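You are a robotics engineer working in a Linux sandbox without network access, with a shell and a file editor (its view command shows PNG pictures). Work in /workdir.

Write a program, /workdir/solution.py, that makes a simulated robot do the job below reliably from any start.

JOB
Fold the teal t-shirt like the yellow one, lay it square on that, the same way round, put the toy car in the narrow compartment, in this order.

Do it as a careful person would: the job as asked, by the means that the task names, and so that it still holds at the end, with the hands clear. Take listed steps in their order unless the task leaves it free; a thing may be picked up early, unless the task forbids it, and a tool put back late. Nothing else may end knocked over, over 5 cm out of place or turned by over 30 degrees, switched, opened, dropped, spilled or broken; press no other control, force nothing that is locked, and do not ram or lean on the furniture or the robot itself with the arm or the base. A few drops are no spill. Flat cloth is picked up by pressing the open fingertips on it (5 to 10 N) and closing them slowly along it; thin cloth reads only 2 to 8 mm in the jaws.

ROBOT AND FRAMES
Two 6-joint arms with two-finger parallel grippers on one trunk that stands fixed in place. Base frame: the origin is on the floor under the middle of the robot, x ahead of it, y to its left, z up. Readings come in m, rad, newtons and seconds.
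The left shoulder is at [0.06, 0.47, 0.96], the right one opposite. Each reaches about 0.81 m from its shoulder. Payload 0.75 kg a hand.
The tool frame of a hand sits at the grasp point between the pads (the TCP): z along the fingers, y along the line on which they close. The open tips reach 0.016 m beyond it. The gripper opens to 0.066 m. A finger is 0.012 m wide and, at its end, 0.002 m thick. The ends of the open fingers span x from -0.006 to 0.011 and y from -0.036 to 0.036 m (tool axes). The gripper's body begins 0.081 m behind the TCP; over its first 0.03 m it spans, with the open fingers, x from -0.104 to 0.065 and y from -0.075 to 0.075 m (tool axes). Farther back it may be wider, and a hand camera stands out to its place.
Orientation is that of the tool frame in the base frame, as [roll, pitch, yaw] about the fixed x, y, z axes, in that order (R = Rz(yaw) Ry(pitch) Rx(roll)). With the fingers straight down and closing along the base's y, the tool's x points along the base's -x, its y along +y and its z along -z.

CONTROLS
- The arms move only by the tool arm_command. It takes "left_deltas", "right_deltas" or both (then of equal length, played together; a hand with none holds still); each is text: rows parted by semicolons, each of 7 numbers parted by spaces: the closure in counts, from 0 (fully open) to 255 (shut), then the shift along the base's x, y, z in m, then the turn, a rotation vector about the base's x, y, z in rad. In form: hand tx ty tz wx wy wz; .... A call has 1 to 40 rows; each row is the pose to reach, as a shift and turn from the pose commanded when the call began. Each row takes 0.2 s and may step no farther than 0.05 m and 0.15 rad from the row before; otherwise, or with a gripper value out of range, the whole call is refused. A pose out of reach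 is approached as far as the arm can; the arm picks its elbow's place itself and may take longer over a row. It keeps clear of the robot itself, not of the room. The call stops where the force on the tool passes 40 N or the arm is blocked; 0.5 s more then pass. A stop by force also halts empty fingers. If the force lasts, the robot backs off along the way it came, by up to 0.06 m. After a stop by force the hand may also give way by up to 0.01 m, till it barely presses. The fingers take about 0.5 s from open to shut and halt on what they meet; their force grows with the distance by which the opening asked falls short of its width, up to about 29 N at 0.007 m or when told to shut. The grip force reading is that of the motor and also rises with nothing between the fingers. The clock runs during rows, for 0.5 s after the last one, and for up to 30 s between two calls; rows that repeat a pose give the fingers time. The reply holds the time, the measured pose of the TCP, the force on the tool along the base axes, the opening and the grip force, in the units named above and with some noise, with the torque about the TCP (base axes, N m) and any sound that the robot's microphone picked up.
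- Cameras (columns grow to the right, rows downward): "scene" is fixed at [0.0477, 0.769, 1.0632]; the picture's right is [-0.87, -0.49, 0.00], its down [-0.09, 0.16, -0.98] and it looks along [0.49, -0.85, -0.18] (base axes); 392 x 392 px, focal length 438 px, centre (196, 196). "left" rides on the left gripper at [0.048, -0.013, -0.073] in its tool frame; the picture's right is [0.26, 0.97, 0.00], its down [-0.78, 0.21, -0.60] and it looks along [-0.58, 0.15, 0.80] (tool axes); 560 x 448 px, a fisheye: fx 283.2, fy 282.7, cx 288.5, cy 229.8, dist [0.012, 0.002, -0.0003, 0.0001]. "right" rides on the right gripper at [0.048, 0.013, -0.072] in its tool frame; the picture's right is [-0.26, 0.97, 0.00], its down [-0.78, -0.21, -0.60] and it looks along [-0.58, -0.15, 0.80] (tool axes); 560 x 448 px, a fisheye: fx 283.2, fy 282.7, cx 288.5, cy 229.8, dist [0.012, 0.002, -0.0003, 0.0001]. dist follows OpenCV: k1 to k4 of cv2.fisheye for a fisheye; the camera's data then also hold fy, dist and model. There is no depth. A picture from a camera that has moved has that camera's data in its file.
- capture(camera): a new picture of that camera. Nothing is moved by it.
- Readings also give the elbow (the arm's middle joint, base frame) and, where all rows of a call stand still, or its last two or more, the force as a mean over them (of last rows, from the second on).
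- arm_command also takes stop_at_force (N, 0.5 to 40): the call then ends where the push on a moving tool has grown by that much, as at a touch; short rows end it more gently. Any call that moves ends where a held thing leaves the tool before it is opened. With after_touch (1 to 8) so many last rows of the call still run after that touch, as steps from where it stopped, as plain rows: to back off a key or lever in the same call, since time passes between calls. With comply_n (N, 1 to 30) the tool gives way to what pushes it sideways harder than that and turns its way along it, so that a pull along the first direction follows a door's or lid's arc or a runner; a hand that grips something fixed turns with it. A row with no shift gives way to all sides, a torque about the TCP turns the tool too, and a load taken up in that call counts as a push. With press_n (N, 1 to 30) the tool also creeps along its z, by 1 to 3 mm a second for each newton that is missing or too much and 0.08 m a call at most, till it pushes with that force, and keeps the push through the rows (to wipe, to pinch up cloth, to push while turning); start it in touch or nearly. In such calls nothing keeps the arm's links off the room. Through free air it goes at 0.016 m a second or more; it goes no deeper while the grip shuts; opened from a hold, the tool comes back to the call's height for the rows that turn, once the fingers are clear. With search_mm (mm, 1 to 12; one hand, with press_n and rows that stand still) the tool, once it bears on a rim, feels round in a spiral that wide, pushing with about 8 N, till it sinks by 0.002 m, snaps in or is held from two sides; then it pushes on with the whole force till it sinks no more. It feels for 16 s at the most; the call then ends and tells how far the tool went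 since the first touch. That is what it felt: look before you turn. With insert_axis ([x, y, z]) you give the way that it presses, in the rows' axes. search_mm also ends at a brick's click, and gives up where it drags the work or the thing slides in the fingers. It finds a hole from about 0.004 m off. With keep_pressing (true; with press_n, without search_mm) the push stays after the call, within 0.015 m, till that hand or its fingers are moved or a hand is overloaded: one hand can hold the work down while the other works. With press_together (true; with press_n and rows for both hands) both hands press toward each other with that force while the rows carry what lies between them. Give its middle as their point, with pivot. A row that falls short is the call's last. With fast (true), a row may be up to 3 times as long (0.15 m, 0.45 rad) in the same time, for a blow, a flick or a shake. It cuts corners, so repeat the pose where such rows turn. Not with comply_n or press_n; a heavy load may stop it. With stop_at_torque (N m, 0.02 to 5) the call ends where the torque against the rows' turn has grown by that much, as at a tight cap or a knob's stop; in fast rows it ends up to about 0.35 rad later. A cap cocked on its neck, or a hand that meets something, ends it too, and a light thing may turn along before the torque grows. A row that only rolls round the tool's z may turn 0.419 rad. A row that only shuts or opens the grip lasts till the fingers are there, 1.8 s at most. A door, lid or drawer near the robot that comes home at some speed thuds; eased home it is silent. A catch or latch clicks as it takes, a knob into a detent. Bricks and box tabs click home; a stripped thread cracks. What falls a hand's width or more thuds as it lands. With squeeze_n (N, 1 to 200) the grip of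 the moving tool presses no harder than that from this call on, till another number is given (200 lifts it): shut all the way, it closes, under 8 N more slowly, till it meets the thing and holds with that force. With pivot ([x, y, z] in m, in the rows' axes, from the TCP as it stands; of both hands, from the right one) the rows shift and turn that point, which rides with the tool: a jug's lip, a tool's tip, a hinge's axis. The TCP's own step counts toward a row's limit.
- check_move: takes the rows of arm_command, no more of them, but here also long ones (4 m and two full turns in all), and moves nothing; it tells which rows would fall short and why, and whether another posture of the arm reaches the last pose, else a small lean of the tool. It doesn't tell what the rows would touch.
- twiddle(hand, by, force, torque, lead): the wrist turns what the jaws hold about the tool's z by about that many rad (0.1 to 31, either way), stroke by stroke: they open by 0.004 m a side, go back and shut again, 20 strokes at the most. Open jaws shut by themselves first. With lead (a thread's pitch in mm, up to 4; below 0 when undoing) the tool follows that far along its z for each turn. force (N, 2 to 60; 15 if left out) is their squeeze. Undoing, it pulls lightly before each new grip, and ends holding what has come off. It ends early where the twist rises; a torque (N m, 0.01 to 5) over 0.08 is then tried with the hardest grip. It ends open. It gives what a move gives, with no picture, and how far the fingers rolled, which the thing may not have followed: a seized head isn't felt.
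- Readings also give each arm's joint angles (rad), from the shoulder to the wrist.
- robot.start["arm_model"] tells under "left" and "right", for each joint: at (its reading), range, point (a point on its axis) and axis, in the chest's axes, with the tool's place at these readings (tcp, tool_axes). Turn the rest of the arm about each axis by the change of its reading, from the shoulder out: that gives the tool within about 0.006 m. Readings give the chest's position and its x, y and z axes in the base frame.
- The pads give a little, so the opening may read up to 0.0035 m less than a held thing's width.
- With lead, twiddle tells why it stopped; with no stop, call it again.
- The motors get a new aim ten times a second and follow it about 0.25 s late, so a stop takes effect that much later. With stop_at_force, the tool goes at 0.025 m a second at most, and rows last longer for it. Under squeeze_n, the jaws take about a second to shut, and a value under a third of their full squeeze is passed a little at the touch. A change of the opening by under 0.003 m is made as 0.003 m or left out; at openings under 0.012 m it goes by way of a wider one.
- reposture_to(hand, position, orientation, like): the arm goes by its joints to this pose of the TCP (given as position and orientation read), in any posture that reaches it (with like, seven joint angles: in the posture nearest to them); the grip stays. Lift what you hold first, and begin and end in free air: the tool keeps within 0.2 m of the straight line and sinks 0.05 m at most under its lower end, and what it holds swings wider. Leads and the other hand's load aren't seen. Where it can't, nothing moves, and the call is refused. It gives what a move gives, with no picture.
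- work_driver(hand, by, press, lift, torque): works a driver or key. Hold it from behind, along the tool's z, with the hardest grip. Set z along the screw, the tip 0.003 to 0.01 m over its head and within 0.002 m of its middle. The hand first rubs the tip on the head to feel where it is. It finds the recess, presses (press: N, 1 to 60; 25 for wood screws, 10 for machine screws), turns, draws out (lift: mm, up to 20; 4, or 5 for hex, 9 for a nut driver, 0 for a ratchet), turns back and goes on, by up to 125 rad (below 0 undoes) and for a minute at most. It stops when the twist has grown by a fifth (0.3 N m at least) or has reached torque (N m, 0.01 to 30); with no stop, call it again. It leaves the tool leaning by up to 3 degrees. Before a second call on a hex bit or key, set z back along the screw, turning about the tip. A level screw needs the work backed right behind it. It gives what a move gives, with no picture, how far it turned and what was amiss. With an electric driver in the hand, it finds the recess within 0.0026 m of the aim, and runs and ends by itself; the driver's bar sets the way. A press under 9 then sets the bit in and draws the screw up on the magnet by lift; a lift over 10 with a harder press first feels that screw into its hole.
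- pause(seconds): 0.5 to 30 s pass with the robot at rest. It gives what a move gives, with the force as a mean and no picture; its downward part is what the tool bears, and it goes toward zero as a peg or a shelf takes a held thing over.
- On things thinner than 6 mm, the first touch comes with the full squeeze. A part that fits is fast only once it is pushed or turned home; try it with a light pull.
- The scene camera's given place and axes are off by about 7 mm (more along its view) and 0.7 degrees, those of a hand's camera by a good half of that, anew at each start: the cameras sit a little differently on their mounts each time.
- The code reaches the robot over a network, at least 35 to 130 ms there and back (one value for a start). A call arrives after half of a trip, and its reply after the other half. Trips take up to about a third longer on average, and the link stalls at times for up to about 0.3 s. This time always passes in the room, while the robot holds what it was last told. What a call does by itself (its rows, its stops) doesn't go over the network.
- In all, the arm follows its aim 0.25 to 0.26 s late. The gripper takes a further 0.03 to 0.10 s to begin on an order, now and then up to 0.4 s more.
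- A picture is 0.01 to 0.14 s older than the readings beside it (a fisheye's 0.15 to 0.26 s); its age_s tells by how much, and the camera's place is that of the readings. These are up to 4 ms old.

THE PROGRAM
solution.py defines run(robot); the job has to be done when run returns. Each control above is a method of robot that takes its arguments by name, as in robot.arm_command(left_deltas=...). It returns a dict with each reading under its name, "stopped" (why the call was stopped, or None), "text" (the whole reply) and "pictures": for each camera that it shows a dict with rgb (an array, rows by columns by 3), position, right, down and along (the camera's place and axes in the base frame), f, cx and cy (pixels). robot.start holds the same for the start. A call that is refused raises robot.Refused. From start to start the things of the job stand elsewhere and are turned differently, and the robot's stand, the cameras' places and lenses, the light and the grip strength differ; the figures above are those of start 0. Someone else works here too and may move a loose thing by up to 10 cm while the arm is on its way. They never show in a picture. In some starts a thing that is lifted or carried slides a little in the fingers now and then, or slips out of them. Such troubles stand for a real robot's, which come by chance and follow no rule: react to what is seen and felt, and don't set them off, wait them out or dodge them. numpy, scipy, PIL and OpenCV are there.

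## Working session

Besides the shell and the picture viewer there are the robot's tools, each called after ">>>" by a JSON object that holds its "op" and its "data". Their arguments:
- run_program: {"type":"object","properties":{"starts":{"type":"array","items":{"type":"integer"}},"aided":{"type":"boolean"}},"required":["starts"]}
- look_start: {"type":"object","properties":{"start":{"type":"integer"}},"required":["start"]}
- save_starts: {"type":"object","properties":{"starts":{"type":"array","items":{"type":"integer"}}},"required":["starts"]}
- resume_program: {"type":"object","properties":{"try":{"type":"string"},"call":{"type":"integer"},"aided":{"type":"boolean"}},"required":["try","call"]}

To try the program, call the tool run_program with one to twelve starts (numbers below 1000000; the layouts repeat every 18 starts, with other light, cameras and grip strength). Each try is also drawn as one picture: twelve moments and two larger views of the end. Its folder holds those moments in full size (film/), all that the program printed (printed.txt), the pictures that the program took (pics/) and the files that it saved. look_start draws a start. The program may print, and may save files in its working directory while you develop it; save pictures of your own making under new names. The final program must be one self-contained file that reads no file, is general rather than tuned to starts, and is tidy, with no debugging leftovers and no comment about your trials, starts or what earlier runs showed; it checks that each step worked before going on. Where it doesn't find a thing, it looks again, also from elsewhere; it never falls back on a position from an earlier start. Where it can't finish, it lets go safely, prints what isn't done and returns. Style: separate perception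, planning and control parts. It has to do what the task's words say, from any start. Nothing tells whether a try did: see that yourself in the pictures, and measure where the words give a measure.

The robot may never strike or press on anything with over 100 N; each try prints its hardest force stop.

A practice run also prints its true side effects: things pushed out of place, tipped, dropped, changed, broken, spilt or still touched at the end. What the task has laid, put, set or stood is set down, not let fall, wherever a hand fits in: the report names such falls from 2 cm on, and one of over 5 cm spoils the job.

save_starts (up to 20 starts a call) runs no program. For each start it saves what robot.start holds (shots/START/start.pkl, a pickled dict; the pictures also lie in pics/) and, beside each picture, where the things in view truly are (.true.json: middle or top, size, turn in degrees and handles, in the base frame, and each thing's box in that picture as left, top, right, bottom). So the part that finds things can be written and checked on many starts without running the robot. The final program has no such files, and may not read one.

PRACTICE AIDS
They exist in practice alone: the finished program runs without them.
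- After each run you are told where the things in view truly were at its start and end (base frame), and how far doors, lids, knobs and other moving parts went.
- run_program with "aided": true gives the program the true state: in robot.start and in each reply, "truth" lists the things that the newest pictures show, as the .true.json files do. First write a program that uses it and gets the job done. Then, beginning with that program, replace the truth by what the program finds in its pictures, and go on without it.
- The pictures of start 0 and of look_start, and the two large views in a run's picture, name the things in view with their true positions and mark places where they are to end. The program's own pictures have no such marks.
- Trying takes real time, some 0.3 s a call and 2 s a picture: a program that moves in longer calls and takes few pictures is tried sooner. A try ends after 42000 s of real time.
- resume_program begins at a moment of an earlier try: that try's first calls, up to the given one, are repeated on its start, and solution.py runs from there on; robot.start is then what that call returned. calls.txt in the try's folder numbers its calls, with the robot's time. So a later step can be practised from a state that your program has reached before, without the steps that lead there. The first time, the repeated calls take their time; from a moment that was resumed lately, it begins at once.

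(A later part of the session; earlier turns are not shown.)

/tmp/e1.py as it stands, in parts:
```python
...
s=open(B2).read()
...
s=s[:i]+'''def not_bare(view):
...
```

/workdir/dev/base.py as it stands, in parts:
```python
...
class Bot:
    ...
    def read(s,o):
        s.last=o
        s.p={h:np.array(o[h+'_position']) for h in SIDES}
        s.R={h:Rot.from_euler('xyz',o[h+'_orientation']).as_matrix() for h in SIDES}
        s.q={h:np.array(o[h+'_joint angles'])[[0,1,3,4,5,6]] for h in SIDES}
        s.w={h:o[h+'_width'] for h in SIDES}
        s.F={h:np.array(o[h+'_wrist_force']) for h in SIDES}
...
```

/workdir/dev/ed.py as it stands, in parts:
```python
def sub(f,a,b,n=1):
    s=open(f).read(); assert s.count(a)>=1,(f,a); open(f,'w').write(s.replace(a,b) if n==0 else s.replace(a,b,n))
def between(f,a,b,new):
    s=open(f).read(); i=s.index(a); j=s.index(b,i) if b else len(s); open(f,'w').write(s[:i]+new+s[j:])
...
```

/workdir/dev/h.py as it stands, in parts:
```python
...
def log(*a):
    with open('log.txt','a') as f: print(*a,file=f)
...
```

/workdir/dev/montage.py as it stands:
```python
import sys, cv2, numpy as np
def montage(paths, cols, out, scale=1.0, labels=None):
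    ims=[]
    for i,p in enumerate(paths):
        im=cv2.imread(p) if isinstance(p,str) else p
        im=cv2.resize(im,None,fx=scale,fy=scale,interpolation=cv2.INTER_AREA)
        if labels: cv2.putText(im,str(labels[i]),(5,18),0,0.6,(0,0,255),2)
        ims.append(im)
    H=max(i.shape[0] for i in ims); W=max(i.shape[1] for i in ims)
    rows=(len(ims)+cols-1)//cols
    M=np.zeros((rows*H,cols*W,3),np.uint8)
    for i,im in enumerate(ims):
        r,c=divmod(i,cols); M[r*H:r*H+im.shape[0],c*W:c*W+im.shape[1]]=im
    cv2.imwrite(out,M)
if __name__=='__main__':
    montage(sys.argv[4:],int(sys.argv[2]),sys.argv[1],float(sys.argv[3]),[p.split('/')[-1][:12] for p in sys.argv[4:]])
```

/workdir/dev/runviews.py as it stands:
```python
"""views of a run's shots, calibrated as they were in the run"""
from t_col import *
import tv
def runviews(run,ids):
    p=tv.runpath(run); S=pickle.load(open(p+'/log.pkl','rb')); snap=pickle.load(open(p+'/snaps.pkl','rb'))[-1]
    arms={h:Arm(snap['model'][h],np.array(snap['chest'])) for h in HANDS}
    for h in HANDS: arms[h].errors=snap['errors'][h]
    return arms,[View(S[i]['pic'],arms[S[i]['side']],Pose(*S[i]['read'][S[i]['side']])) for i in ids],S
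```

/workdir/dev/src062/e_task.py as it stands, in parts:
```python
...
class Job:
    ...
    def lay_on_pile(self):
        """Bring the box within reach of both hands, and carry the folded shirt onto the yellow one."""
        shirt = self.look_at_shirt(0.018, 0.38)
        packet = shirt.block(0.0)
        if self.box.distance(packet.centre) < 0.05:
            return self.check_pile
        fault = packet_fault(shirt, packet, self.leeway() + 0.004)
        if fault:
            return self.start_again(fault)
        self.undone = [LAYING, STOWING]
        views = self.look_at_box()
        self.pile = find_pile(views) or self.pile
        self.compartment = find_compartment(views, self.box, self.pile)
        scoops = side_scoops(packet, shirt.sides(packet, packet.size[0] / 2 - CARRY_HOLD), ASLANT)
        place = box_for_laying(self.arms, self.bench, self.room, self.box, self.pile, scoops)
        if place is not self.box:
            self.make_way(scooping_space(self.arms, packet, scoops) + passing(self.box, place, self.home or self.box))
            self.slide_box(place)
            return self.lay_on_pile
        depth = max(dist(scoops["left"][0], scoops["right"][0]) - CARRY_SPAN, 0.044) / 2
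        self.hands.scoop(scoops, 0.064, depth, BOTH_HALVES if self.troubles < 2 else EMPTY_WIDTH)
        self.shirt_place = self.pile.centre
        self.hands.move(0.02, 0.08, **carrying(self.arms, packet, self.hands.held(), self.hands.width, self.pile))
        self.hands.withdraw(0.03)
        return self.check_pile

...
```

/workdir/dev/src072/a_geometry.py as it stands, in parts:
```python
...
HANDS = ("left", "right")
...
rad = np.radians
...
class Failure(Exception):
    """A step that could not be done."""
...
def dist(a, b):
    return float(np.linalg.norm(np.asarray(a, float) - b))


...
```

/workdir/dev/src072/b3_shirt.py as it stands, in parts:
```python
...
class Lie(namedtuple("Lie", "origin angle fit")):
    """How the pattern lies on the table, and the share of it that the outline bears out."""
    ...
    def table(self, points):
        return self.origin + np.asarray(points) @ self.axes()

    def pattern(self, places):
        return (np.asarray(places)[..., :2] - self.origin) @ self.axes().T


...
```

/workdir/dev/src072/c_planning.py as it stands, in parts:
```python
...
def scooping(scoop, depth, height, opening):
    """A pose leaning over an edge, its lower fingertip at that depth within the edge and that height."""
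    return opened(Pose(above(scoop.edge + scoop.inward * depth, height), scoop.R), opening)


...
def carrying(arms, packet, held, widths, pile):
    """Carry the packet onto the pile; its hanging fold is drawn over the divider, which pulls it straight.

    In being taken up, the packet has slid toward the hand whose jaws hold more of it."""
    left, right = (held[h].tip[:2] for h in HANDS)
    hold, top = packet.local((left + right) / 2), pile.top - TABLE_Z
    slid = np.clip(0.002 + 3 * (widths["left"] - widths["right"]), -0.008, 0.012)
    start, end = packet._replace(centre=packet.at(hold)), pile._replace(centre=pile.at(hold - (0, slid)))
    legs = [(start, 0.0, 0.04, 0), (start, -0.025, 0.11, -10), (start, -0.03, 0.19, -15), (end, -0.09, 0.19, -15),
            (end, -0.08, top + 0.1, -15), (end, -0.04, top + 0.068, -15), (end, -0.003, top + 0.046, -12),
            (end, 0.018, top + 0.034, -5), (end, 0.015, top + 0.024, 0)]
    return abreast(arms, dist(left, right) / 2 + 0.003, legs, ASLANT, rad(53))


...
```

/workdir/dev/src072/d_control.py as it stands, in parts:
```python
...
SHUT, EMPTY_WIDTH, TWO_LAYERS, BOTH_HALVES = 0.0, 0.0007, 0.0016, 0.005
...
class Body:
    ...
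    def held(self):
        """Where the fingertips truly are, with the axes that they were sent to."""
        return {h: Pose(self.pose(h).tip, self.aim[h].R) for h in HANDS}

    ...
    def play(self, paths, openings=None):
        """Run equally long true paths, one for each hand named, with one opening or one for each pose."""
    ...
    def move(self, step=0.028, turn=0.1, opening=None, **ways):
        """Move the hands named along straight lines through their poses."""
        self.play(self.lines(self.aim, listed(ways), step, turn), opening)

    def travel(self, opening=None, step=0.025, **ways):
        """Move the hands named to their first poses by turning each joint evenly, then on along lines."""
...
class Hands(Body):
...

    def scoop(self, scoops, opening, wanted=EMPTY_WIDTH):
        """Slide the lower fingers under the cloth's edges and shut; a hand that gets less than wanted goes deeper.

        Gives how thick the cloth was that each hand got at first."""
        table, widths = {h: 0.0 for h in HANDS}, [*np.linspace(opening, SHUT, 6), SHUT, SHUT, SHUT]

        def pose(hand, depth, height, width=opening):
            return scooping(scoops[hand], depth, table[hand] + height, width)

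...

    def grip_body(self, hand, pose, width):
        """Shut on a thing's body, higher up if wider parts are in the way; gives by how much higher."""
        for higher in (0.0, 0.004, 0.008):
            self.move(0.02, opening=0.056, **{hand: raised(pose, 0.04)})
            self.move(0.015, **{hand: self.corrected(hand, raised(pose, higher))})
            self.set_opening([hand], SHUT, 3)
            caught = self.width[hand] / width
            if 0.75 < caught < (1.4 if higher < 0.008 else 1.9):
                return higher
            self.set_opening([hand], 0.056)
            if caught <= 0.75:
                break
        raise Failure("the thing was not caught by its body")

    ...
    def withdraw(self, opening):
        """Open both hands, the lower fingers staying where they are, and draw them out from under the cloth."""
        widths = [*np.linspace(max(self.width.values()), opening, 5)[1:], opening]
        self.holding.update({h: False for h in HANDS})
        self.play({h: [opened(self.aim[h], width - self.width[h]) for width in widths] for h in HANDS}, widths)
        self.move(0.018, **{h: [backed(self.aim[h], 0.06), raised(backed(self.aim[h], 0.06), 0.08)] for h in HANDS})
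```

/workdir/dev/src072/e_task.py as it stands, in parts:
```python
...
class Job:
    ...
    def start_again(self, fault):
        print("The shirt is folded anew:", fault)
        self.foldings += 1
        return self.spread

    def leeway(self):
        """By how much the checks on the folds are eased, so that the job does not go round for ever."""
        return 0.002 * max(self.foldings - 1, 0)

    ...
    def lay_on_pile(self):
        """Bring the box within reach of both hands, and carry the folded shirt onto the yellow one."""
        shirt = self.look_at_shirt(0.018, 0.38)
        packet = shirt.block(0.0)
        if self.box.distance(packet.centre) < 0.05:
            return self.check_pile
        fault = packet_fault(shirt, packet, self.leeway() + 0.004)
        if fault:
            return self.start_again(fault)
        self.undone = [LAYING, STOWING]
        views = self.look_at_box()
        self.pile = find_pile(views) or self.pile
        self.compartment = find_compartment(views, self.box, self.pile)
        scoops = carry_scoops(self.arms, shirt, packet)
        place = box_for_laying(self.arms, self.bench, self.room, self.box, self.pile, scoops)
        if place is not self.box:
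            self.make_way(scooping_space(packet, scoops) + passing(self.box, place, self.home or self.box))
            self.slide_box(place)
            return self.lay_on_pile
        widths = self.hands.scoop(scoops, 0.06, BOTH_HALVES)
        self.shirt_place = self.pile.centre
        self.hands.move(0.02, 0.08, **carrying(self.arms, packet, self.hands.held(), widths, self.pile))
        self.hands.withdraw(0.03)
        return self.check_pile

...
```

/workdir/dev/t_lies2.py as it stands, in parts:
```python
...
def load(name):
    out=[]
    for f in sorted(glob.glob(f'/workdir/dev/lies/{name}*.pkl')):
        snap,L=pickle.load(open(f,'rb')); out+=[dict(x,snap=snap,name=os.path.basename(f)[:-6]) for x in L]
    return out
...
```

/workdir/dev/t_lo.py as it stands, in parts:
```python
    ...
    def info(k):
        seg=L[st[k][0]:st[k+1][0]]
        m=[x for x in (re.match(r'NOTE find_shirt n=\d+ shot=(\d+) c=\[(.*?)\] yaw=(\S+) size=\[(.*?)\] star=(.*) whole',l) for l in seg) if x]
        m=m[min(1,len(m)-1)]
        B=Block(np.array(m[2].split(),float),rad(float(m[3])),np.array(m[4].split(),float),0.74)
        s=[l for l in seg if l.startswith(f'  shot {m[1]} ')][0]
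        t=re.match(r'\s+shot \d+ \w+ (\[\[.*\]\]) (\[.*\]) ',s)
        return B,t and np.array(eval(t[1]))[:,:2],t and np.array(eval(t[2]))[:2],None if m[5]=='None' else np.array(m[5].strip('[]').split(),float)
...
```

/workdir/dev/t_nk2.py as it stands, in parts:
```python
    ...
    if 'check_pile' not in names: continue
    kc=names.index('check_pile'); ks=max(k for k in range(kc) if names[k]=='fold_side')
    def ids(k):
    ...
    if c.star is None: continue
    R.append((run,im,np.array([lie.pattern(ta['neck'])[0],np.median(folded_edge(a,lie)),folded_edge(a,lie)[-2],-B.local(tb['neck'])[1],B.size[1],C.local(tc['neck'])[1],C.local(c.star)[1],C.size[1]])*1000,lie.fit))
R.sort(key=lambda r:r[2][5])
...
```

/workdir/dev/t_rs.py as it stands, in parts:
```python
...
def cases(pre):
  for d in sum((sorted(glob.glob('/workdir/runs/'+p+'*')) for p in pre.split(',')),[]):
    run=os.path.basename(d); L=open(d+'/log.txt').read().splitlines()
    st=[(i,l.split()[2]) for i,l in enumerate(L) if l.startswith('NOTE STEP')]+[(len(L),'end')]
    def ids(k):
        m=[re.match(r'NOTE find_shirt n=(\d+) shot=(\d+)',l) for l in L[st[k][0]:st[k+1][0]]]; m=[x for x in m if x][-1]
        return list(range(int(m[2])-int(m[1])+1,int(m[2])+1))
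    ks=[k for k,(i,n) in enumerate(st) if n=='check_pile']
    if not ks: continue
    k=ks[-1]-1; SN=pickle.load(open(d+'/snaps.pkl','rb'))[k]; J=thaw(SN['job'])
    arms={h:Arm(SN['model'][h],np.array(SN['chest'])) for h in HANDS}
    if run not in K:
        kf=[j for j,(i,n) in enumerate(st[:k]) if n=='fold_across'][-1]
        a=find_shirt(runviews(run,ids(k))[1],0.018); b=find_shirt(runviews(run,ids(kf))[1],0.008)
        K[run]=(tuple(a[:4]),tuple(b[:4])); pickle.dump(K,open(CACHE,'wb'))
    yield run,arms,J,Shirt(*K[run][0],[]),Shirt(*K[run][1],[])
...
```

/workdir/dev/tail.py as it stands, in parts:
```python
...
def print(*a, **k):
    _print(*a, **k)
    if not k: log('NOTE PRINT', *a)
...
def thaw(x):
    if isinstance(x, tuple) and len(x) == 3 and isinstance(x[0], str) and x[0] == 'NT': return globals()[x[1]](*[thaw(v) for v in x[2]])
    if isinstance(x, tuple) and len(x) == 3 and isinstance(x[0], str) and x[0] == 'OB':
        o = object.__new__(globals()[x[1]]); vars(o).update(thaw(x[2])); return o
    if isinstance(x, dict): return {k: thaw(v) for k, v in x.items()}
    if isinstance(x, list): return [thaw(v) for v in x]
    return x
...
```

```bash
cd /workdir/dev; cat > t_nk3.py <<'EOF'
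"""every turn_over that ends back up: grip data against the true neck's place in the fitted pattern"""
from h import *
from t_rs import thaw
R=[]
num=lambda s:np.array(s.split(),float)
for d in sum((sorted(glob.glob('/workdir/runs/'+p+'*')) for p in sys.argv[1].split(',')),[]):
    run=os.path.basename(d); L=open(d+'/log.txt').read().splitlines()
    try: near=thaw(pickle.load(open(d+'/snaps.pkl','rb'))[2]['job'])['bench'].near
    except Exception: continue
    def truth(l):
        t=re.match(r'\s+shot \d+ \w+ (\[\[.*\]\]) (\[.*\]) ',l); return t and (np.array(eval(t[1])),np.array(eval(t[2])))
    def lie(l):
        m=re.match(r'NOTE fit_pattern \[(.*?)\] (\S+) fit=(\S+)',l); return m and Lie(num(m[1]),rad(float(m[2])),float(m[3]))
    def back(i,f):
        for j in range(i,-1,-1):
            r=f(L[j])
            if r: return j,r
        return None,None
    step=None
    for i,l in enumerate(L):
        if not l.startswith('NOTE STEP'): continue
        prev,step=step,l.split()[2]
        if step!='fold_side' or 'Trouble' in ''.join(L[i-14:i]): continue
        j,sh=back(i,lambda l:l.startswith("NOTE SHUT {'left'") and eval(l[10:])['left'])
        k,lie0=back(j,lie); _,t0=back(j,truth); _,st=back(j,lambda l:re.search(r'find_shirt.*star=(\S+)',l))
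        _,r=back(j,lambda l:re.search(r'right tip=\[(.*?)\].* w=(\S+)',l))
        nx=[n for n in range(i,min(i+25,len(L))) if lie(L[n])]
        if not nx or not t0: continue
        lie1=lie(L[nx[0]]); _,t1=back(nx[0],truth)
        if st[1]=='None' or lie1.fit<0.8: continue
        ends=[re.search(r'(left|right) tip=\[(.*?)\] e=\[(.*?)\].* w=(\S+)',x) for x in L[j+1:j+3]]
        if not all(ends): continue
        fe=[num(x[x.index('[')+1:-1]) for x in L[nx[0]:nx[0]+2] if 'folded_edge' in x]
        if not fe: continue
        lp,rp=np.array(sh[1]),num(r[1])
        hem=min(t0[0][:2],key=lambda c:dist(c,rp))
        R.append((run,prev,[lie1.pattern(t1[1])[0]*1000,near*1000,dist(lp[:2],rp[:2])*1000,dist(num(ends[0][2]),num(ends[1][2]))*1000,sh[0]*1e4,float(r[2])*1e4,*(lie0.pattern(lp)*1000),*(lie0.pattern(rp)*1000),dist(hem,rp)*1000,lie0.pattern(t0[1])[0]*1000,dist(t0[1][:2],lp[:2])*1000,dist(t1[1][:2],num(ends[0][2])[:2])*1000,np.degrees(lie1.angle),np.median(fe[0]),(lie1.table((0,0.36))[0]-num(ends[0][2])[0])*1000,lie0.fit*100]))
R.sort(key=lambda r:r[2][0])
N='neck near span spanE wL wR lx ly rx ry hemd nk0 nkd0 nkd1 ang fold orig fit0'.split()
print(' '*17,' '.join('%5s'%n for n in N))
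for r in R: print('%-12s'%r[0],r[1][:4],' '.join('%5.0f'%x for x in r[2]))
X=np.array([r[2] for r in R]); print(' '*17,' '.join('%5s'%n for n in N)); print(' '*17,' '.join('%5.2f'%x for x in np.corrcoef(X.T)[0]))
EOF
python3 t_nk3.py 056_,059_,060_,062_,071_,072_
```

```text
                   neck  near  span spanE    wL    wR    lx    ly    rx    ry  hemd   nk0  nkd0  nkd1   ang  fold  orig  fit0
071_start141 spre     2   238   330   340    25    23    94   341   100    10    19     7    91    46     0    64    40   100
056_start81  spre     4   286   325   329    29    23    92   338   108    13    18     2    94    56    -1    66    48   100
072_start144 spre     5   333   332   338    32    22    89   348    88    15    24     1    89    58    -1    73    52    99
059_start95  spre     5   236   329   338    29    26    98   335    98     6    17     8    95    56     0    78    47   100
060_start106 spre     5   233   325   331    44    19    95   336    90    11    18     1    99    60     1    63    48   100
059_start88  spre     6   235   322   329    40    17    91   339   122    18    22     5    90    57     3    80    46   100
060_start101 spre     6   382   315   323    51    16    96   343   110    28    20    13    86    42     7    62    28    99
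060_start109 spre     7   334   325   334    30    16    95   340    57    17     5     4    95    49    10    94    29    92
060_start100 spre     7   334   314   324    25    22    95   341    97    27    14     4    94    57     1    72    48    98
072_start139 spre     7   332   344   352    35    22    90   344    89     1    14     4    89    65     1    78    56   100
059_start96  spre     7   233   327   335    40    30    93   335   100     8    10     6    92    60     1    74    47   100
072_start138 spre     8   231   314   323    30    23    88   340   107    27    17     4    88    57    -1    64    45    99
062_start123 spre     8   236   330   338    26    20    89   339   100     9    20     4    89    47     2    61    34   100
059_start90  spre     8   333   336   347    41    19    92   335   125     1     5     6    92    63     3    84    50   100
056_start79  spre     9   283   329   336    35    28    92   339    99    10     5     1    95    77    -1    86    65   100
059_start94  spre     9   336   333   343    25    23    99   342   100     9    12     4    97    82    -4    84    73   100
059_start92  spre     9   283   329   339    46    21    93   338   105     9    14     0    97    66     2    88    51   100
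062_start131 spre     9   237   325   334    23    15    87   340   102    15    26     4    86    44     3    56    31   100
072_start140 spre     9   227   334   344    31    24    85   341   104     7    14     2    89    60     0    75    45   100
072_start133 spre    10   282   329   341    40    28    92   340    92    10     4     8    89    55     2    72    39   100
062_start130 spre    10   335   338   346    29    23    89   345    95     7    13     5    86    73    -3    82    63   100
071_start138 spre    11   231   341   349    34    19    87   339    89    -2    23     3    89    55     2    66    40   100
071_start142 spre    11   234   322   333    34    15    83   339   100    18    21     0    87    55     5    76    37    98
056_start80  spre    11   335   320   327    29    19    98   339   122    21    13     7    94    75     0    78    63   100
062_start124 spre    11   234   330   339    47    16    86   341   100    11    22     2    89    52     5    72    34   100
071_start144 spre    12   334   337   344    36    22    92   347    85    10    16     5    89    67    -1    80    55    94
062_start133 spre    12   281   329   340    36    28    86   344    88    15     7     2    88    56     2    66    38   100
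056_start83  spre    12   382   343   351    30    23    96   343   102     0    12    14    85    68     0    84    55   100
072_start137 spre    12   383   331   341    18    21    85   344    96    14    20     7    80    66     0    83    54   100
056_start85  spre    12   332   334   342    21    25    96   341    97     8    19     5    94    80    -3    78    67   100
071_start146 spre    12   284   333   342    30    23    89   340    96     7    17     6    87    70    -2    71    56   100
060_start108 spre    12   333   321   330    33    24    92   339    86    18    20     3    93    61     1    74    46    99
062_start128 spre    13   284   332   338    35    21    88   342   101    11    15     3    88    68    -1    82    53   100
060_start99  fold    13   285   324   332    29    43    88   334   121    12    18     6    88    55     3    80    40   100
060_start108 spre    13   333   332   342    36    21    94   342    96    10    20     1    96    81    -2    80    67   100
072_start136 spre    13   335   334   344    31    22    90   345    93    11    12     4    87    77    -2    84    63   100
071_start140 fold    13   229   334   342    24    44    88   339   123     7    14     6    87    72     1    84    57    92
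062_start134 spre    13   336   340   349    29    23    86   347    94     7    17     0    87    73    -2    77    60   100
072_start145 spre    14   333   320   328    26    20    84   345   112    26    25    -0    88    70    -2    65    53   100
071_start145 spre    14   333   336   344    20    24    87   345    96     9     6    -2    93    69     1    89    53   100
071_start140 spre    15   229   327   338    34    20    86   340   107    14     8    -0    90    61    -1    64    42   100
072_start146 spre    15   284   334   342    23    23    88   342   105     8    13     6    86    64    -1    75    48   100
060_start107 spre    15   280   327   335    32    18    98   338   135    14     7    13    85    75    -2    75    58    75
071_start136 spre    16   335   336   345    31    25    87   345    86     9     4     2    87    72     0    87    55   100
072_start126 spre    16   333   334   343    21    18    91   344    92    10    19     3    90    73    -0    86    57   100
059_start98  fold    16   335   319   326    34    35    90   331   117    13    20    -6   100    65     3    82    48    90
059_start93  spre    16   236   330   336    54    22    92   338   100     9    19     4    92    76    -2    84    58   100
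071_start137 spre    17   381   334   344    21    24    88   346    94    12    14    10    80    64     1    80    46   100
071_start143 spre    17   287   335   342    25    25    85   347    94    12     8    -1    88    67     1    72    50   100
056_start78  spre    18   236   324   332    43    20    92   338    96    14    22     1    95    77    -1    80    58   100
059_start96  spre    18   233   306   317    47    22    90   335   114    30    18    10    88    81     7    98    55    73
062_start125 spre    18   280   330   338    41    19    87   345    97    15    16    -1    89    61     1    66    43    96
062_start132 spre    20   231   302   313    36    18    84   340    97    39    16     8    80    68     9    90    43    95
072_start135 spre    21   275   322   330    24    22    87   339   114    18    14     7    84    66     0    64    43   100
060_start104 spre    22   232   326   330    37    20    93   343    93    17    14     8    91    82     0    96    57    96
071_start139 spre    22   331   337   345    33    24    92   344    86     7    17     7    88    74     1    84    51   100
060_start104 spre    24   232   315   321    22    23    89   334    94    19    16    -1    99    91    -3    84    64   100
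062_start126 spre    24   333   334   343    33    22    91   344    93    10    16     4    89    73    -0    80    49   100
062_start127 spre    25   334   335   342    21    21    86   345    99    10     2     0    89    66     2    66    41   100
071_start135 spre    25   275   331   338    27    22    82   339    99     8    14     4    83    71     1    74    44   100
056_start86  spre    26   233   326   332    24    21    94   333    98     7     8     3   100    91    -3    80    62    97
062_start129 spre    26   235   334   338    38    15    88   341   116     8    18     6    86    75     3    88    48   100
060_start103 fold    28   331   319   327    32    22    88   338   128    22    27     6    89    79     5    88    51    91
056_start77  spre    29   236   298   307    23    11    96   335   134    39    29     6    95    83     8    82    50    96
060_start105 fold    30   236   297   308    29    69    90   313   117    18    21   -12   103    72     4    83    41    68
056_start74  spre    33   283   326   332    27    24    99   344   103    18    18     5    96    77     1    73    43   100
062_start133 fold    34   281   315   323    24    36    84   324   120    10    19     3    83    67     5    76    33    82
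072_start129 spre    36   235   333   338    29    24    87   340   118     9    14     5    86    77     1    67    40   100
060_start103 spre    39   331   301   310    36    18    98   345   110    44    18     9    91    77    14    92    37    90
060_start102 fold    45   232   323   328    26    49    94   332   111    10    18     6    91    76     7    78    31    97
                   neck  near  span spanE    wL    wR    lx    ly    rx    ry  hemd   nk0  nkd0  nkd1   ang  fold  orig  fit0
                   1.00 -0.13 -0.33 -0.38 -0.19  0.28 -0.06 -0.26  0.30  0.24  0.09 -0.03 -0.03  0.59  0.34  0.25 -0.15 -0.32
```

```bash
cd /workdir/dev; python3 - <<'EOF'
from ed import *
between(D,'    def scoop(self','    def grip_body(','''    def scoop(self, scoops, opening):
        """Slide the lower fingers under the cloth's edges and shut on all its layers."""
        table, widths = {h: 0.0 for h in HANDS}, [*np.linspace(opening, SHUT, 6), SHUT, SHUT, SHUT]

        def pose(hand, depth, height, width=opening):
            return scooping(scoops[hand], depth, table[hand] + height, width)

        self.travel(opening, **{h: [pose(h, -0.02, 0.14), pose(h, -0.018, 0.03)] for h in HANDS})
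        self.move(0.006, **{h: pose(h, -0.014, -0.002) for h in HANDS})
        table = {h: self.pose(h).tip[2] - pose(h, 0.0, 0.0).tip[2] for h in HANDS}
        if self.adrift or max(table.values()) > 0.015:
            raise Failure("a hand has come down on something")
        shutting = {h: [pose(h, scoops[h].depth, 0.0016 + 0.0007 * i, width) for i, width in enumerate(widths)]
                    for h in HANDS}
        self.move(0.01, **{h: [pose(h, -0.014, 0.0), shutting[h][0]] for h in HANDS})
        self.play({h: shutting[h][2:] for h in HANDS}, widths[1:-1])
        if min(self.width.values()) < EMPTY_WIDTH:
            self.withdraw(0.03)
            raise Failure("the cloth's edge was not caught")
        self.holding.update({h: True for h in HANDS})

''')
sub(E,'''        widths = self.hands.scoop(scoops, 0.06, BOTH_HALVES)
''','''        self.hands.scoop(scoops, 0.06)
        if min(self.hands.width.values()) < BOTH_HALVES - self.leeway():
            self.hands.withdraw(0.03)
            return self.start_again("its lower half has slid aside")
''')
sub(E,'self.hands.held(), widths, self.pile','self.hands.held(), self.hands.width, self.pile')
sub(C,'slid = np.clip(0.002 + 3 * (widths["left"] - widths["right"]), -0.008, 0.012)','slid = np.clip(0.003 + 2.5 * (widths["left"] - widths["right"]), -0.008, 0.01)')
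EOF
./build.sh; python3 chk.py; cat ../src/b1_calibration.py ../src/b2_things.py | head -430
```

```text
# =====================================================================================
# Perception: pictures and calibration
# =====================================================================================

Table = namedtuple("Table", "near far left")


class View(Camera):
    """A picture of a hand's camera, placed where the arm's errors say that it truly was."""

    def __init__(self, picture, arm, read):
        super().__init__(picture)
        self.arm, self.read_p, self.read_R = arm, self.p, self.R
        q = arm.inverse(read)
        self.joints, self.load = arm.frames(q)[:2], arm.gravity_torque(q)
        self.place()
        smooth = cv2.GaussianBlur(self.rgb.astype(np.float32), (0, 0), 0.8) + 4
        bright = smooth.mean(2) > 0.6 * np.percentile(smooth.mean(2), 85)
        tint = np.log(smooth / smooth.mean(2, keepdims=True))
        plain = bright & (np.linalg.norm(tint - np.median(tint[bright], 0), axis=2) < 0.12)
        self.colour = smooth / np.median(smooth[plain if plain.any() else bright], 0)
        light = self.colour.max(2)
        black = cv2.morphologyEx((light < 0.3).astype(np.uint8), cv2.MORPH_OPEN, disc(2))
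        dim = cv2.morphologyEx(((light < 0.52) & (self.colour.min(2) > 0.75 * light)).astype(np.uint8),
                               cv2.MORPH_OPEN, disc(1))
        self.hidden = cv2.dilate(ndimage.binary_propagation(black, mask=black | dim).astype(np.uint8), disc(4)) > 0

    def place(self):
        errors, R, t = self.arm.errors, np.eye(3), np.zeros(3)
        for point, axis, angle in zip(*self.joints, errors[:6] + errors[6:12] * self.load):
            turn = rot(axis * angle)
            t, R = R @ (point - turn @ point) + t, R @ turn
        self.p = R @ (self.read_p + self.read_R @ errors[15:]) + t
        self.R = R @ self.read_R @ rot(errors[12:15])


def disc(radius):
    return cv2.getStructuringElement(cv2.MORPH_ELLIPSE, (2 * radius + 1,) * 2)


def spread(items, count):
    """At most `count` of the items, taken evenly."""
    return items[np.linspace(0, len(items) - 1, min(len(items), count)).astype(int)]


def sample(image, pixels):
    """The image's values at these (column, row) places; zero outside of it."""
    pixels = np.asarray(pixels, np.float32) - 0.5
    flat = pixels.ndim == 2
    values = cv2.remap(image.astype(np.float32), pixels[None] if flat else pixels, None, cv2.INTER_LINEAR)
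    return values[0] if flat else values


def edge_points(view):
    """The picture's edges to a fraction of a pixel, strongest first, and the way across each."""
    shade = np.log(cv2.GaussianBlur(view.colour, (0, 0), 0.9) + 0.05)
    dx, dy = (cv2.Sobel(shade, cv2.CV_32F, *order) / 8 for order in ((1, 0), (0, 1)))
    channel = np.argmax(dx * dx + dy * dy, 2)[..., None]
    dx, dy = (np.take_along_axis(g, channel, 2)[..., 0] for g in (dx, dy))
    strength = np.hypot(dx, dy)
    edges = cv2.Canny((dx * 1e4).astype(np.int16), (dy * 1e4).astype(np.int16), 70, 130, L2gradient=True)
    edges[view.hidden] = edges[:4] = edges[-4:] = edges[:, :4] = edges[:, -4:] = 0
    rows, columns = np.nonzero(edges)
    peak = strength[rows, columns]
    across = np.c_[dx[rows, columns], dy[rows, columns]] / peak[:, None]
    pixels = np.c_[columns, rows] + 0.5
    before, after = sample(strength, pixels - across), sample(strength, pixels + across)
    pixels += across * np.clip((before - after) / (2 * (before - 2 * peak + after) - 1e-9), -0.7, 0.7)[:, None]
    order = np.argsort(-peak)
    return pixels[order], across[order]


def straight_edges(view):
    """Eight rays along each long straight edge of the room, in the camera's axes."""
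    pixels, across = edge_points(view)
    tint = sample(view.colour, pixels)
    plain = np.abs(np.log(tint[:, 0] / tint[:, 1])) < 0.13
    pixels, across = pixels[plain], across[plain]
    rays = view.own_rays(pixels)
    normals = np.cross(rays, view.own_rays(pixels + across[:, ::-1] * [-1, 1]))
    normals /= np.linalg.norm(normals, axis=1, keepdims=True)
    free, lines = np.ones(len(rays), bool), []
    for seed in range(len(rays)):
        if not free[seed]:
            continue
        members = np.nonzero(free & (normals @ normals[seed] > 0.985) & (rays @ rays[seed] > np.cos(0.08))
                             & (np.abs(rays @ normals[seed]) < 0.007))[0]
        for _ in range(6):
            if len(members) < 12:
                break
            plane = np.linalg.svd(rays[members], full_matrices=False)[2][2]
            plane *= np.sign(plane @ normals[seed])
            members = np.nonzero(free & (normals @ plane > 0.97) & (np.abs(rays @ plane) < 0.003))[0]
            run = rays[members] @ np.cross(plane, rays[seed])
            members, run = members[np.argsort(run)], np.sort(run)
            piece = np.cumsum(np.diff(run, prepend=run[:1]) > 0.04)
            members = members[piece == piece[np.argmin(np.abs(run))]] if len(members) else members
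        free[members] = free[seed] = False
        if len(members) >= 45:
            lines.append(np.array([unit(rays[part].mean(0)) for part in np.array_split(members, 8)]))
    return lines


def shared_features(views):
    """For each pair of views, the rays to the features that both show."""
    sift, found = cv2.SIFT_create(contrastThreshold=0.006, edgeThreshold=7), []
    for view in views:
        clear = cv2.erode((~view.hidden).astype(np.uint8), disc(3))
        points, codes = sift.detectAndCompute(cv2.cvtColor(view.rgb, cv2.COLOR_RGB2GRAY), clear)
        if len(points) > 5:
            rays = view.own_rays(np.array([p.pt for p in points]) + 0.25)
            found.append((view, rays, np.sqrt(codes / codes.sum(1, keepdims=True))))
    pairs = []
    for (a, rays_a, codes_a), (b, rays_b, codes_b) in itertools.combinations(found, 2):
        likeness = codes_a @ codes_b.T
        best, unlike = likeness.argmax(1), np.sqrt(np.maximum(1 - np.sort(likeness, 1)[:, -2:], 0))
        good = (unlike[:, 1] < 0.78 * unlike[:, 0]) & (likeness.argmax(0)[best] == np.arange(len(best)))
        good &= np.abs(ray_gaps(a, rays_a, b, rays_b[best])) < 0.1
        if good.sum() >= 6 and dist(a.p, b.p) > 0.04:
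            kept = spread(np.nonzero(good)[0], 12)
            pairs.append((a, rays_a[kept], b, rays_b[best[kept]]))
    return pairs


def ray_gaps(a, rays_a, b, rays_b):
    """The angles by which rays of two views miss each other."""
    base, rays_a, rays_b = unit(b.p - a.p), rays_a @ a.R.T, rays_b @ b.R.T
    side_a, side_b = np.cross(base, rays_a), np.cross(base, rays_b)
    return (side_a * rays_b).sum(1) / np.sqrt((side_a ** 2 + side_b ** 2).sum(1) + 1e-9)


def line_misfit(view, rays, axis, point=None):
    """The angles between an edge's rays and a line along that axis (through that point)."""
    rays = rays @ view.R.T
    return rays @ unit(np.cross(rays.mean(0) if point is None else point - view.p, np.eye(3)[axis]))


def table_edge(lines, axis, low, high, tolerance):
    """The place across `axis` where most edges agree at the table's height, and these edges."""
    seen = []
    for view, rays in lines:
        ways = rays @ view.R.T
        if ways[:, 2].max() < -0.2:
            places = view.p + ways * ((TABLE_Z - view.p[2]) / ways[:, 2])[:, None]
            place, length = places[:, 1 - axis].mean(), np.ptp(places[:, axis])
            if low < place < high and length > 0.08 and np.ptp(places[:, 1 - axis]) < 6 * tolerance * length:
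                seen.append((place, dist(ways[0], ways[-1]), view, rays))
    if not seen:
        return 0.0, []
    places, weights = np.array([s[:2] for s in seen]).T
    middle = places[np.argmax(np.exp(-((places[:, None] - places) / tolerance) ** 2) @ weights)]
    return middle, [s[2:] for s in seen if abs(s[0] - middle) < 1.5 * tolerance]


ERROR_SPREAD = np.r_[0.02, 0.02, 0.02, 0.05, 0.05, 0.08, 1e-4, 0.003, 0.003, 0.02, 0.02, 1e-4,
                     [0.007] * 3, [0.004] * 3]
EDGE_RANGES = ((1, 0.1, 0.5), (1, 0.82, 1.2), (0, 0.25, 0.75))     # the table's near, far and left edges


def softened(errors):
    """Residuals whose squares grow only slowly beyond one, so that outliers count for little."""
    return np.sign(errors) * np.sqrt(np.log1p(errors ** 2))


def calibrate(views, arms):
    """Find the arms' errors from the room's square edges and from features; gives the table."""
    lines = [(view, rays) for view in views for rays in straight_edges(view)]
    pairs = shared_features(views)
    usual = [Pose(above((0.44, arm.shoulder[1] / 2), 0.1), FINGERS_DOWN) for arm in arms]

    def apply(x):
        for arm, errors in zip(arms, x[:36].reshape(2, 18)):
            arm.errors = errors * ERROR_SPREAD
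        for view in views:
            view.place()

    def residuals(x, scale, square, edges):
        apply(x)
        angles = [ray_gaps(*pair) for pair in pairs] + [line_misfit(*line) for line in square]
        for (axis, _, _), (_, members), place in zip(EDGE_RANGES, edges, x[36:] / 100):
            angles += 3 * [line_misfit(*line, axis, above((place, place), 0)) for line in members]
        tips = [(arm.true_pose(pose).tip - pose.tip) / 0.0015 for arm, pose in zip(arms, usual)]
        return np.concatenate([0.3 * softened(np.concatenate(angles + [[]]) / scale), *tips, x[:36]])

    x = np.zeros(39)
    for scale, tolerance in ((0.02, 0.0), (0.006, 0.02), (0.003, 0.012), (0.0015, 0.006)):
        edges = [table_edge(lines, *limits, tolerance) for limits in EDGE_RANGES]
        x[36:] = [100 * place for place, _ in edges]
        square = [(view, rays, axis) for view, rays in lines for axis in range(3)
                  if np.abs(line_misfit(view, rays, axis)).max() < 4 * scale * dist(rays[0], rays[-1])]
        x = least_squares(residuals, x, args=(scale, square, edges), max_nfev=6).x
        apply(x)
    if not all(members for _, members in edges):
        raise Failure("the table's edges are not seen")
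    return Table(*x[36:] / 100)
# =====================================================================================
# Perception: the things on the table
# =====================================================================================

class Block(namedtuple("Block", "centre yaw size top")):
    """An upright block; its first size is measured along `yaw`."""

    def local(self, points):
        return (np.asarray(points)[..., :2] - self.centre) @ np.c_[along(self.yaw), perp(along(self.yaw))]

    def distance(self, points):
        """How far points lie outside of its outline, seen from above."""
        beyond = np.abs(self.local(points)) - np.asarray(self.size) / 2
        return np.linalg.norm(np.maximum(beyond, 0), axis=-1) + np.minimum(beyond.max(-1), 0)

    def at(self, offsets):
        """The places that lie so far ahead and to the left of its middle."""
        return self.centre + np.asarray(offsets) @ np.array([along(self.yaw), perp(along(self.yaw))])

    def corners(self):
        return self.at(np.array([(1, 1), (1, -1), (-1, -1), (-1, 1)]) * self.size / 2)

    def outline(self):
        return np.linspace(self.corners(), np.roll(self.corners(), 1, 0), 24).reshape(-1, 2)

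    def offset(self, other):
        """How far its corners lie from those of another block, at most."""
        return np.linalg.norm(self.corners() - other.corners(), axis=1).max()

    def carried(self, old, new):
        """Where this block is once the block `old`, which holds it, has become `new`."""
        return self._replace(centre=new.at(old.local(self.centre)), yaw=self.yaw + new.yaw - old.yaw)

    def facing(self, direction):
        """The same block, with the one of its four yaws that is nearest to the direction."""
        quarters = int(np.round(wrap(direction - self.yaw) / (np.pi / 2)))
        size = np.asarray(self.size)[::-1] if quarters % 2 else self.size
        return self._replace(yaw=wrap(self.yaw + quarters * np.pi / 2), size=size)


COLOURS = {     # bounds on log(red / green) and log(blue / green), the table being grey
    "teal": (-3.0, -0.3, -0.08, 0.28),
    "pink": (0.15, 0.62, 0.055, 0.4),
    "red": (0.62, 3.0, -0.06, 0.3),
    "yellow": (-0.1, 0.22, -3.0, -0.33),
}


def coloured(view, name):
    red, blue = np.log(view.colour[..., 0] / view.colour[..., 1]), np.log(view.colour[..., 2] / view.colour[..., 1])
    low_red, high_red, low_blue, high_blue = COLOURS[name]
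    return (low_red < red) & (red < high_red) & (low_blue < blue) & (blue < high_blue)


class Plan:
    """A map of a level plane, seen from above."""

    def __init__(self, z, low=(0.1, -0.75), high=(1.1, 0.7), cell=0.004):
        self.low, self.cell = np.array(low, float), cell
        x, y = np.meshgrid(np.arange(low[0], high[0], cell), np.arange(low[1], high[1], cell))
        self.points = np.dstack([x, y, np.full_like(x, z)])

    def places(self, pixels):
        return self.low + np.asarray(pixels) * self.cell

    def pixels(self, places):
        return (np.asarray(places)[..., :2] - self.low) / self.cell

    def blend(self, views, image_of):
        """The mean of the views' images on this plane, steep and near views counting most."""
        total, weights = 0.0, 0.0
        for view in views:
            pixels = view.project(self.points)
            steepness = (view.p[2] - self.points[..., 2]) / np.linalg.norm(self.points - view.p, axis=2)
            weight = (sample(~view.hidden, pixels) > 0.99) * np.maximum(steepness, 0) ** 4
            total, weights = total + weight * sample(image_of(view), pixels), weights + weight
        return total / np.maximum(weights, 1e-6), weights > 0.01

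    def filled(self, outline):
        mask = np.zeros(self.points.shape[:2], np.uint8)
        return cv2.fillPoly(mask, [np.int32(np.round(self.pixels(outline)))], 1)

    def patches(self, mask, least_area):
        """The outlines of the mask's patches, the largest first."""
        outlines = cv2.findContours(mask.astype(np.uint8), cv2.RETR_EXTERNAL, cv2.CHAIN_APPROX_NONE)[0]
        return [self.places(outline[:, 0]) for outline in sorted(outlines, key=cv2.contourArea, reverse=True)
                if cv2.contourArea(outline) * self.cell ** 2 > least_area]


def block_around(points, top):
    centre, size, angle = cv2.minAreaRect(np.float32(points))
    return Block(np.array(centre), rad(angle), np.array(size), top)


def coloured_patches(views, names, top, least_area):
    """The outlines of the patches that show these colours at a height."""
    plan = Plan(top)
    share, _ = plan.blend(views, lambda view: sum(coloured(view, name) for name in names))
    return plan.patches(cv2.morphologyEx((share > 0.55).astype(np.uint8), cv2.MORPH_CLOSE, disc(3)), least_area)


def coloured_blocks(views, names, top, least_area):
    return [block_around(outline, top) for outline in coloured_patches(views, names, top, least_area)]


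def outline_rays(view, names, near, bottom):
    """The rays along the outline of the coloured thing that the rough block `near` stands for."""
    mask = sum(coloured(view, name) for name in names).astype(np.uint8)
    mask = cv2.morphologyEx(cv2.morphologyEx(mask, cv2.MORPH_CLOSE, disc(2)), cv2.MORPH_OPEN, disc(1))
    outlines = cv2.findContours(mask, cv2.RETR_EXTERNAL, cv2.CHAIN_APPROX_NONE)[0]
    pixels = np.concatenate([outline[:, 0] for outline in outlines if len(outline) > 30] + [np.zeros((0, 2))]) + 0.5
    rays = view.rays(pixels)
    pixels = pixels[(rays[:, 2] < -0.3) & (np.abs(block_misfit(near, bottom, view.p, rays)) < 0.02)]
    if len(pixels) < 20:
        return np.zeros((0, 3))
    hull = cv2.convexHull(np.float32(view.on_plane(pixels, near.top)[:, :2]))
    depth = np.array([cv2.pointPolygonTest(hull, tuple(p), True) for p in view.on_plane(pixels, near.top)[:, :2]])
    visible = cv2.erode((~view.hidden).astype(np.uint8), disc(3), borderValue=0)
    return view.rays(spread(pixels[(depth < 0.003) & (sample(visible, pixels) > 0.5)], 80))


def block_misfit(block, bottom, origin, rays):
    """How far rays pass outside of a block."""
    heights = np.linspace(bottom, block.top, 5)[:, None]
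    places = origin + rays * ((heights - origin[2]) / np.minimum(rays[:, 2], -0.01))[..., None]
    return block.distance(places).min(0) * np.abs(rays[:, 2])


def fit_block(views, names, guess, bottom=TABLE_Z):
    """The block whose outline fits the coloured thing's in all the views."""
    outlines = [(view.p, outline_rays(view, names, guess, bottom)) for view in views]
    if sum(len(rays) for _, rays in outlines) < 30:
        return guess
    x = start = np.r_[guess.centre, guess.yaw, guess.size, guess.top]
    leeway = np.array([0.02, 0.02, 0.3, 0.02, 0.02, 0.002])

    def residuals(x, scale):
        block = Block(x[:2], x[2], x[3:5], x[5])
        misfits = np.concatenate([block_misfit(block, bottom, *outline) for outline in outlines])
        return np.r_[0.3 * softened(misfits / scale), (x - start) / leeway]

    for scale in (0.006, 0.002):
        x = least_squares(residuals, x, args=(scale,), x_scale=leeway, max_nfev=20).x
    return Block(x[:2], x[2], x[3:5], x[5])


def star_centre(views, outline, height):
    """The middle of the white print on the shirt within this outline, or None."""
    plan = Plan(height, outline.min(0) - 0.02, outline.max(0) + 0.02, 0.002)
    white, _ = plan.blend(views, lambda view: (np.abs(np.log(view.colour / view.colour[..., 1:2])).max(2) < 0.2)
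                          & (view.colour[..., 1] > 0.6))
    stars = plan.patches((white > 0.5) & (cv2.erode(plan.filled(outline), disc(6)) > 0), 0.0001)
    return stars[0].mean(0) if stars else None


BOX_HEIGHT, COMPARTMENT_FLOOR, PILE_HEIGHT, PACKET_HEIGHT, CAR_HEIGHT = 0.068, 0.03, 0.042, 0.025, 0.03
CAR_BODY, CAR_SIZE = (0.067, 0.024), (0.074, 0.041)


def find_pile(views):
    """The yellow shirt, its yaw pointing to its collar."""
    top = TABLE_Z + PILE_HEIGHT
    blocks = coloured_blocks(views, ["yellow"], top, 0.015)
    if not blocks:
        return None
    steep = sorted(views, key=lambda view: unit(np.append(blocks[0].centre, top) - view.p)[2])
    pile = fit_block(steep[:3], ["yellow"], blocks[0], top - 0.012)
    star = star_centre(views, pile.corners(), top)
    return None if star is None else pile.facing(heading(pile.centre - star))


def find_box(views, pile):
    """The box that the pile lies in, its yaw pointing from its narrow compartment to the pile."""
    top = TABLE_Z + BOX_HEIGHT
    filled = [block for block in coloured_blocks(views, ["pink", "yellow", "teal"], top, 0.03)
              if block.distance(pile.centre) < 0]
    walls = [patch for patch in coloured_patches(views, ["pink"], top, 0.0005)
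             if filled and filled[0].distance(patch.mean(0)) < 0]
    if not walls:
        return None
    box = fit_block(views, ["pink"], fit_block(views, ["pink"], block_around(np.concatenate(walls), top)))
    lengthwise = along(box.yaw + np.argmax(box.size) * np.pi / 2)
    return box.facing(heading(lengthwise * np.sign(lengthwise @ along(pile.yaw))))


def find_compartment(views, box, pile):
    """The narrow compartment: it lies between the box's end and the bright top of the divider."""
    plan = Plan(box.top, box.centre - 0.2, box.centre + 0.2, 0.002)
    brightness, seen = plan.blend(views, lambda view: view.colour[..., 2] * coloured(view, "pink"))
    local = box.local(plan.points)
    inside = seen & (np.abs(local[..., 1]) < 0.4 * box.size[1])
    widths = 2 * box.local(pile.centre)[0] + np.arange(-0.016, 0.025, 0.002)
    profile = np.array([brightness[inside & (np.abs(local[..., 0] + box.size[0] / 2 - width) < 0.0015)].mean()
                        for width in widths])
    width = widths[np.argmax(profile - ndimage.grey_opening(profile, 7))]
    return Block(box.at(((width - box.size[0]) / 2, 0)), box.yaw, np.array([width, box.size[1]]) - 0.006, box.top)


def find_car(views, floor=0.0):
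    """The red thing of the toy car's size that stands at this height, its yaw pointing along it."""
    cars = []
    for block in coloured_blocks(views, ["red"], TABLE_Z + floor + CAR_HEIGHT, 0.0008):
        block = fit_block(views, ["red"], block, TABLE_Z + floor + 0.008)
        cars.append(block.facing(block.yaw + np.argmax(block.size) * np.pi / 2))
    car = min(cars, key=lambda car: dist(car.size, CAR_BODY), default=None)
    return car._replace(size=np.array(CAR_SIZE)) if car and dist(car.size, CAR_BODY) < 0.022 else None


def not_bare(view):
    """Where the picture shows something other than the plain table top."""
    shade = np.log(view.colour)
    contrast = cv2.morphologyEx(cv2.GaussianBlur(shade, (0, 0), 1.0), cv2.MORPH_GRADIENT, disc(3)).max(2)
    return ((np.abs(shade - shade[..., 1:2]).max(2) > 0.1) | (np.abs(shade[..., 1]) > 0.45)
            | (contrast > max(0.12, 2 * np.median(contrast))))


class Room:
    """A map of how far places on the table lie from all things but those of the job."""

    def __init__(self, views, table, things):
        self.plan = Plan(TABLE_Z + 0.01, (table.near + 0.02, -0.7), (table.far - 0.02, table.left - 0.02))
        share, seen = self.plan.blend(views, not_bare)
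        apart = np.min([thing.distance(self.plan.points) for thing in things], 0) > 0.025
        taken = (((share > 0.5) | ~seen) & apart).astype(np.uint8)
        for operation, radius in ((cv2.MORPH_CLOSE, 5), (cv2.MORPH_OPEN, 3), (cv2.MORPH_CLOSE, 12)):
            taken = cv2.morphologyEx(taken, operation, disc(radius))
        self.clearance = ndimage.distance_transform_edt(taken == 0)

    def at(self, places):
        cells = self.plan.pixels(places).T[::-1]
        return ndimage.map_coordinates(self.clearance, cells, order=1, mode="nearest") * self.plan.cell
```

```bash
cd /workdir; mkdir -p dev/src073; cp src/*.py dev/src073/; cmp solution.py dev/sol.py && echo same; tail -8 solution.py; grep -n "open(\|pickle\|truth" solution.py
```

```text
same
        self.hands.rest()


def run(robot):
    job = Job(robot)
    job.work(job.survey)
    job.work(job.tidy_up, 3)
    print("Not done: " + ", ".join(job.undone) if job.undone else "The job is done.")
```

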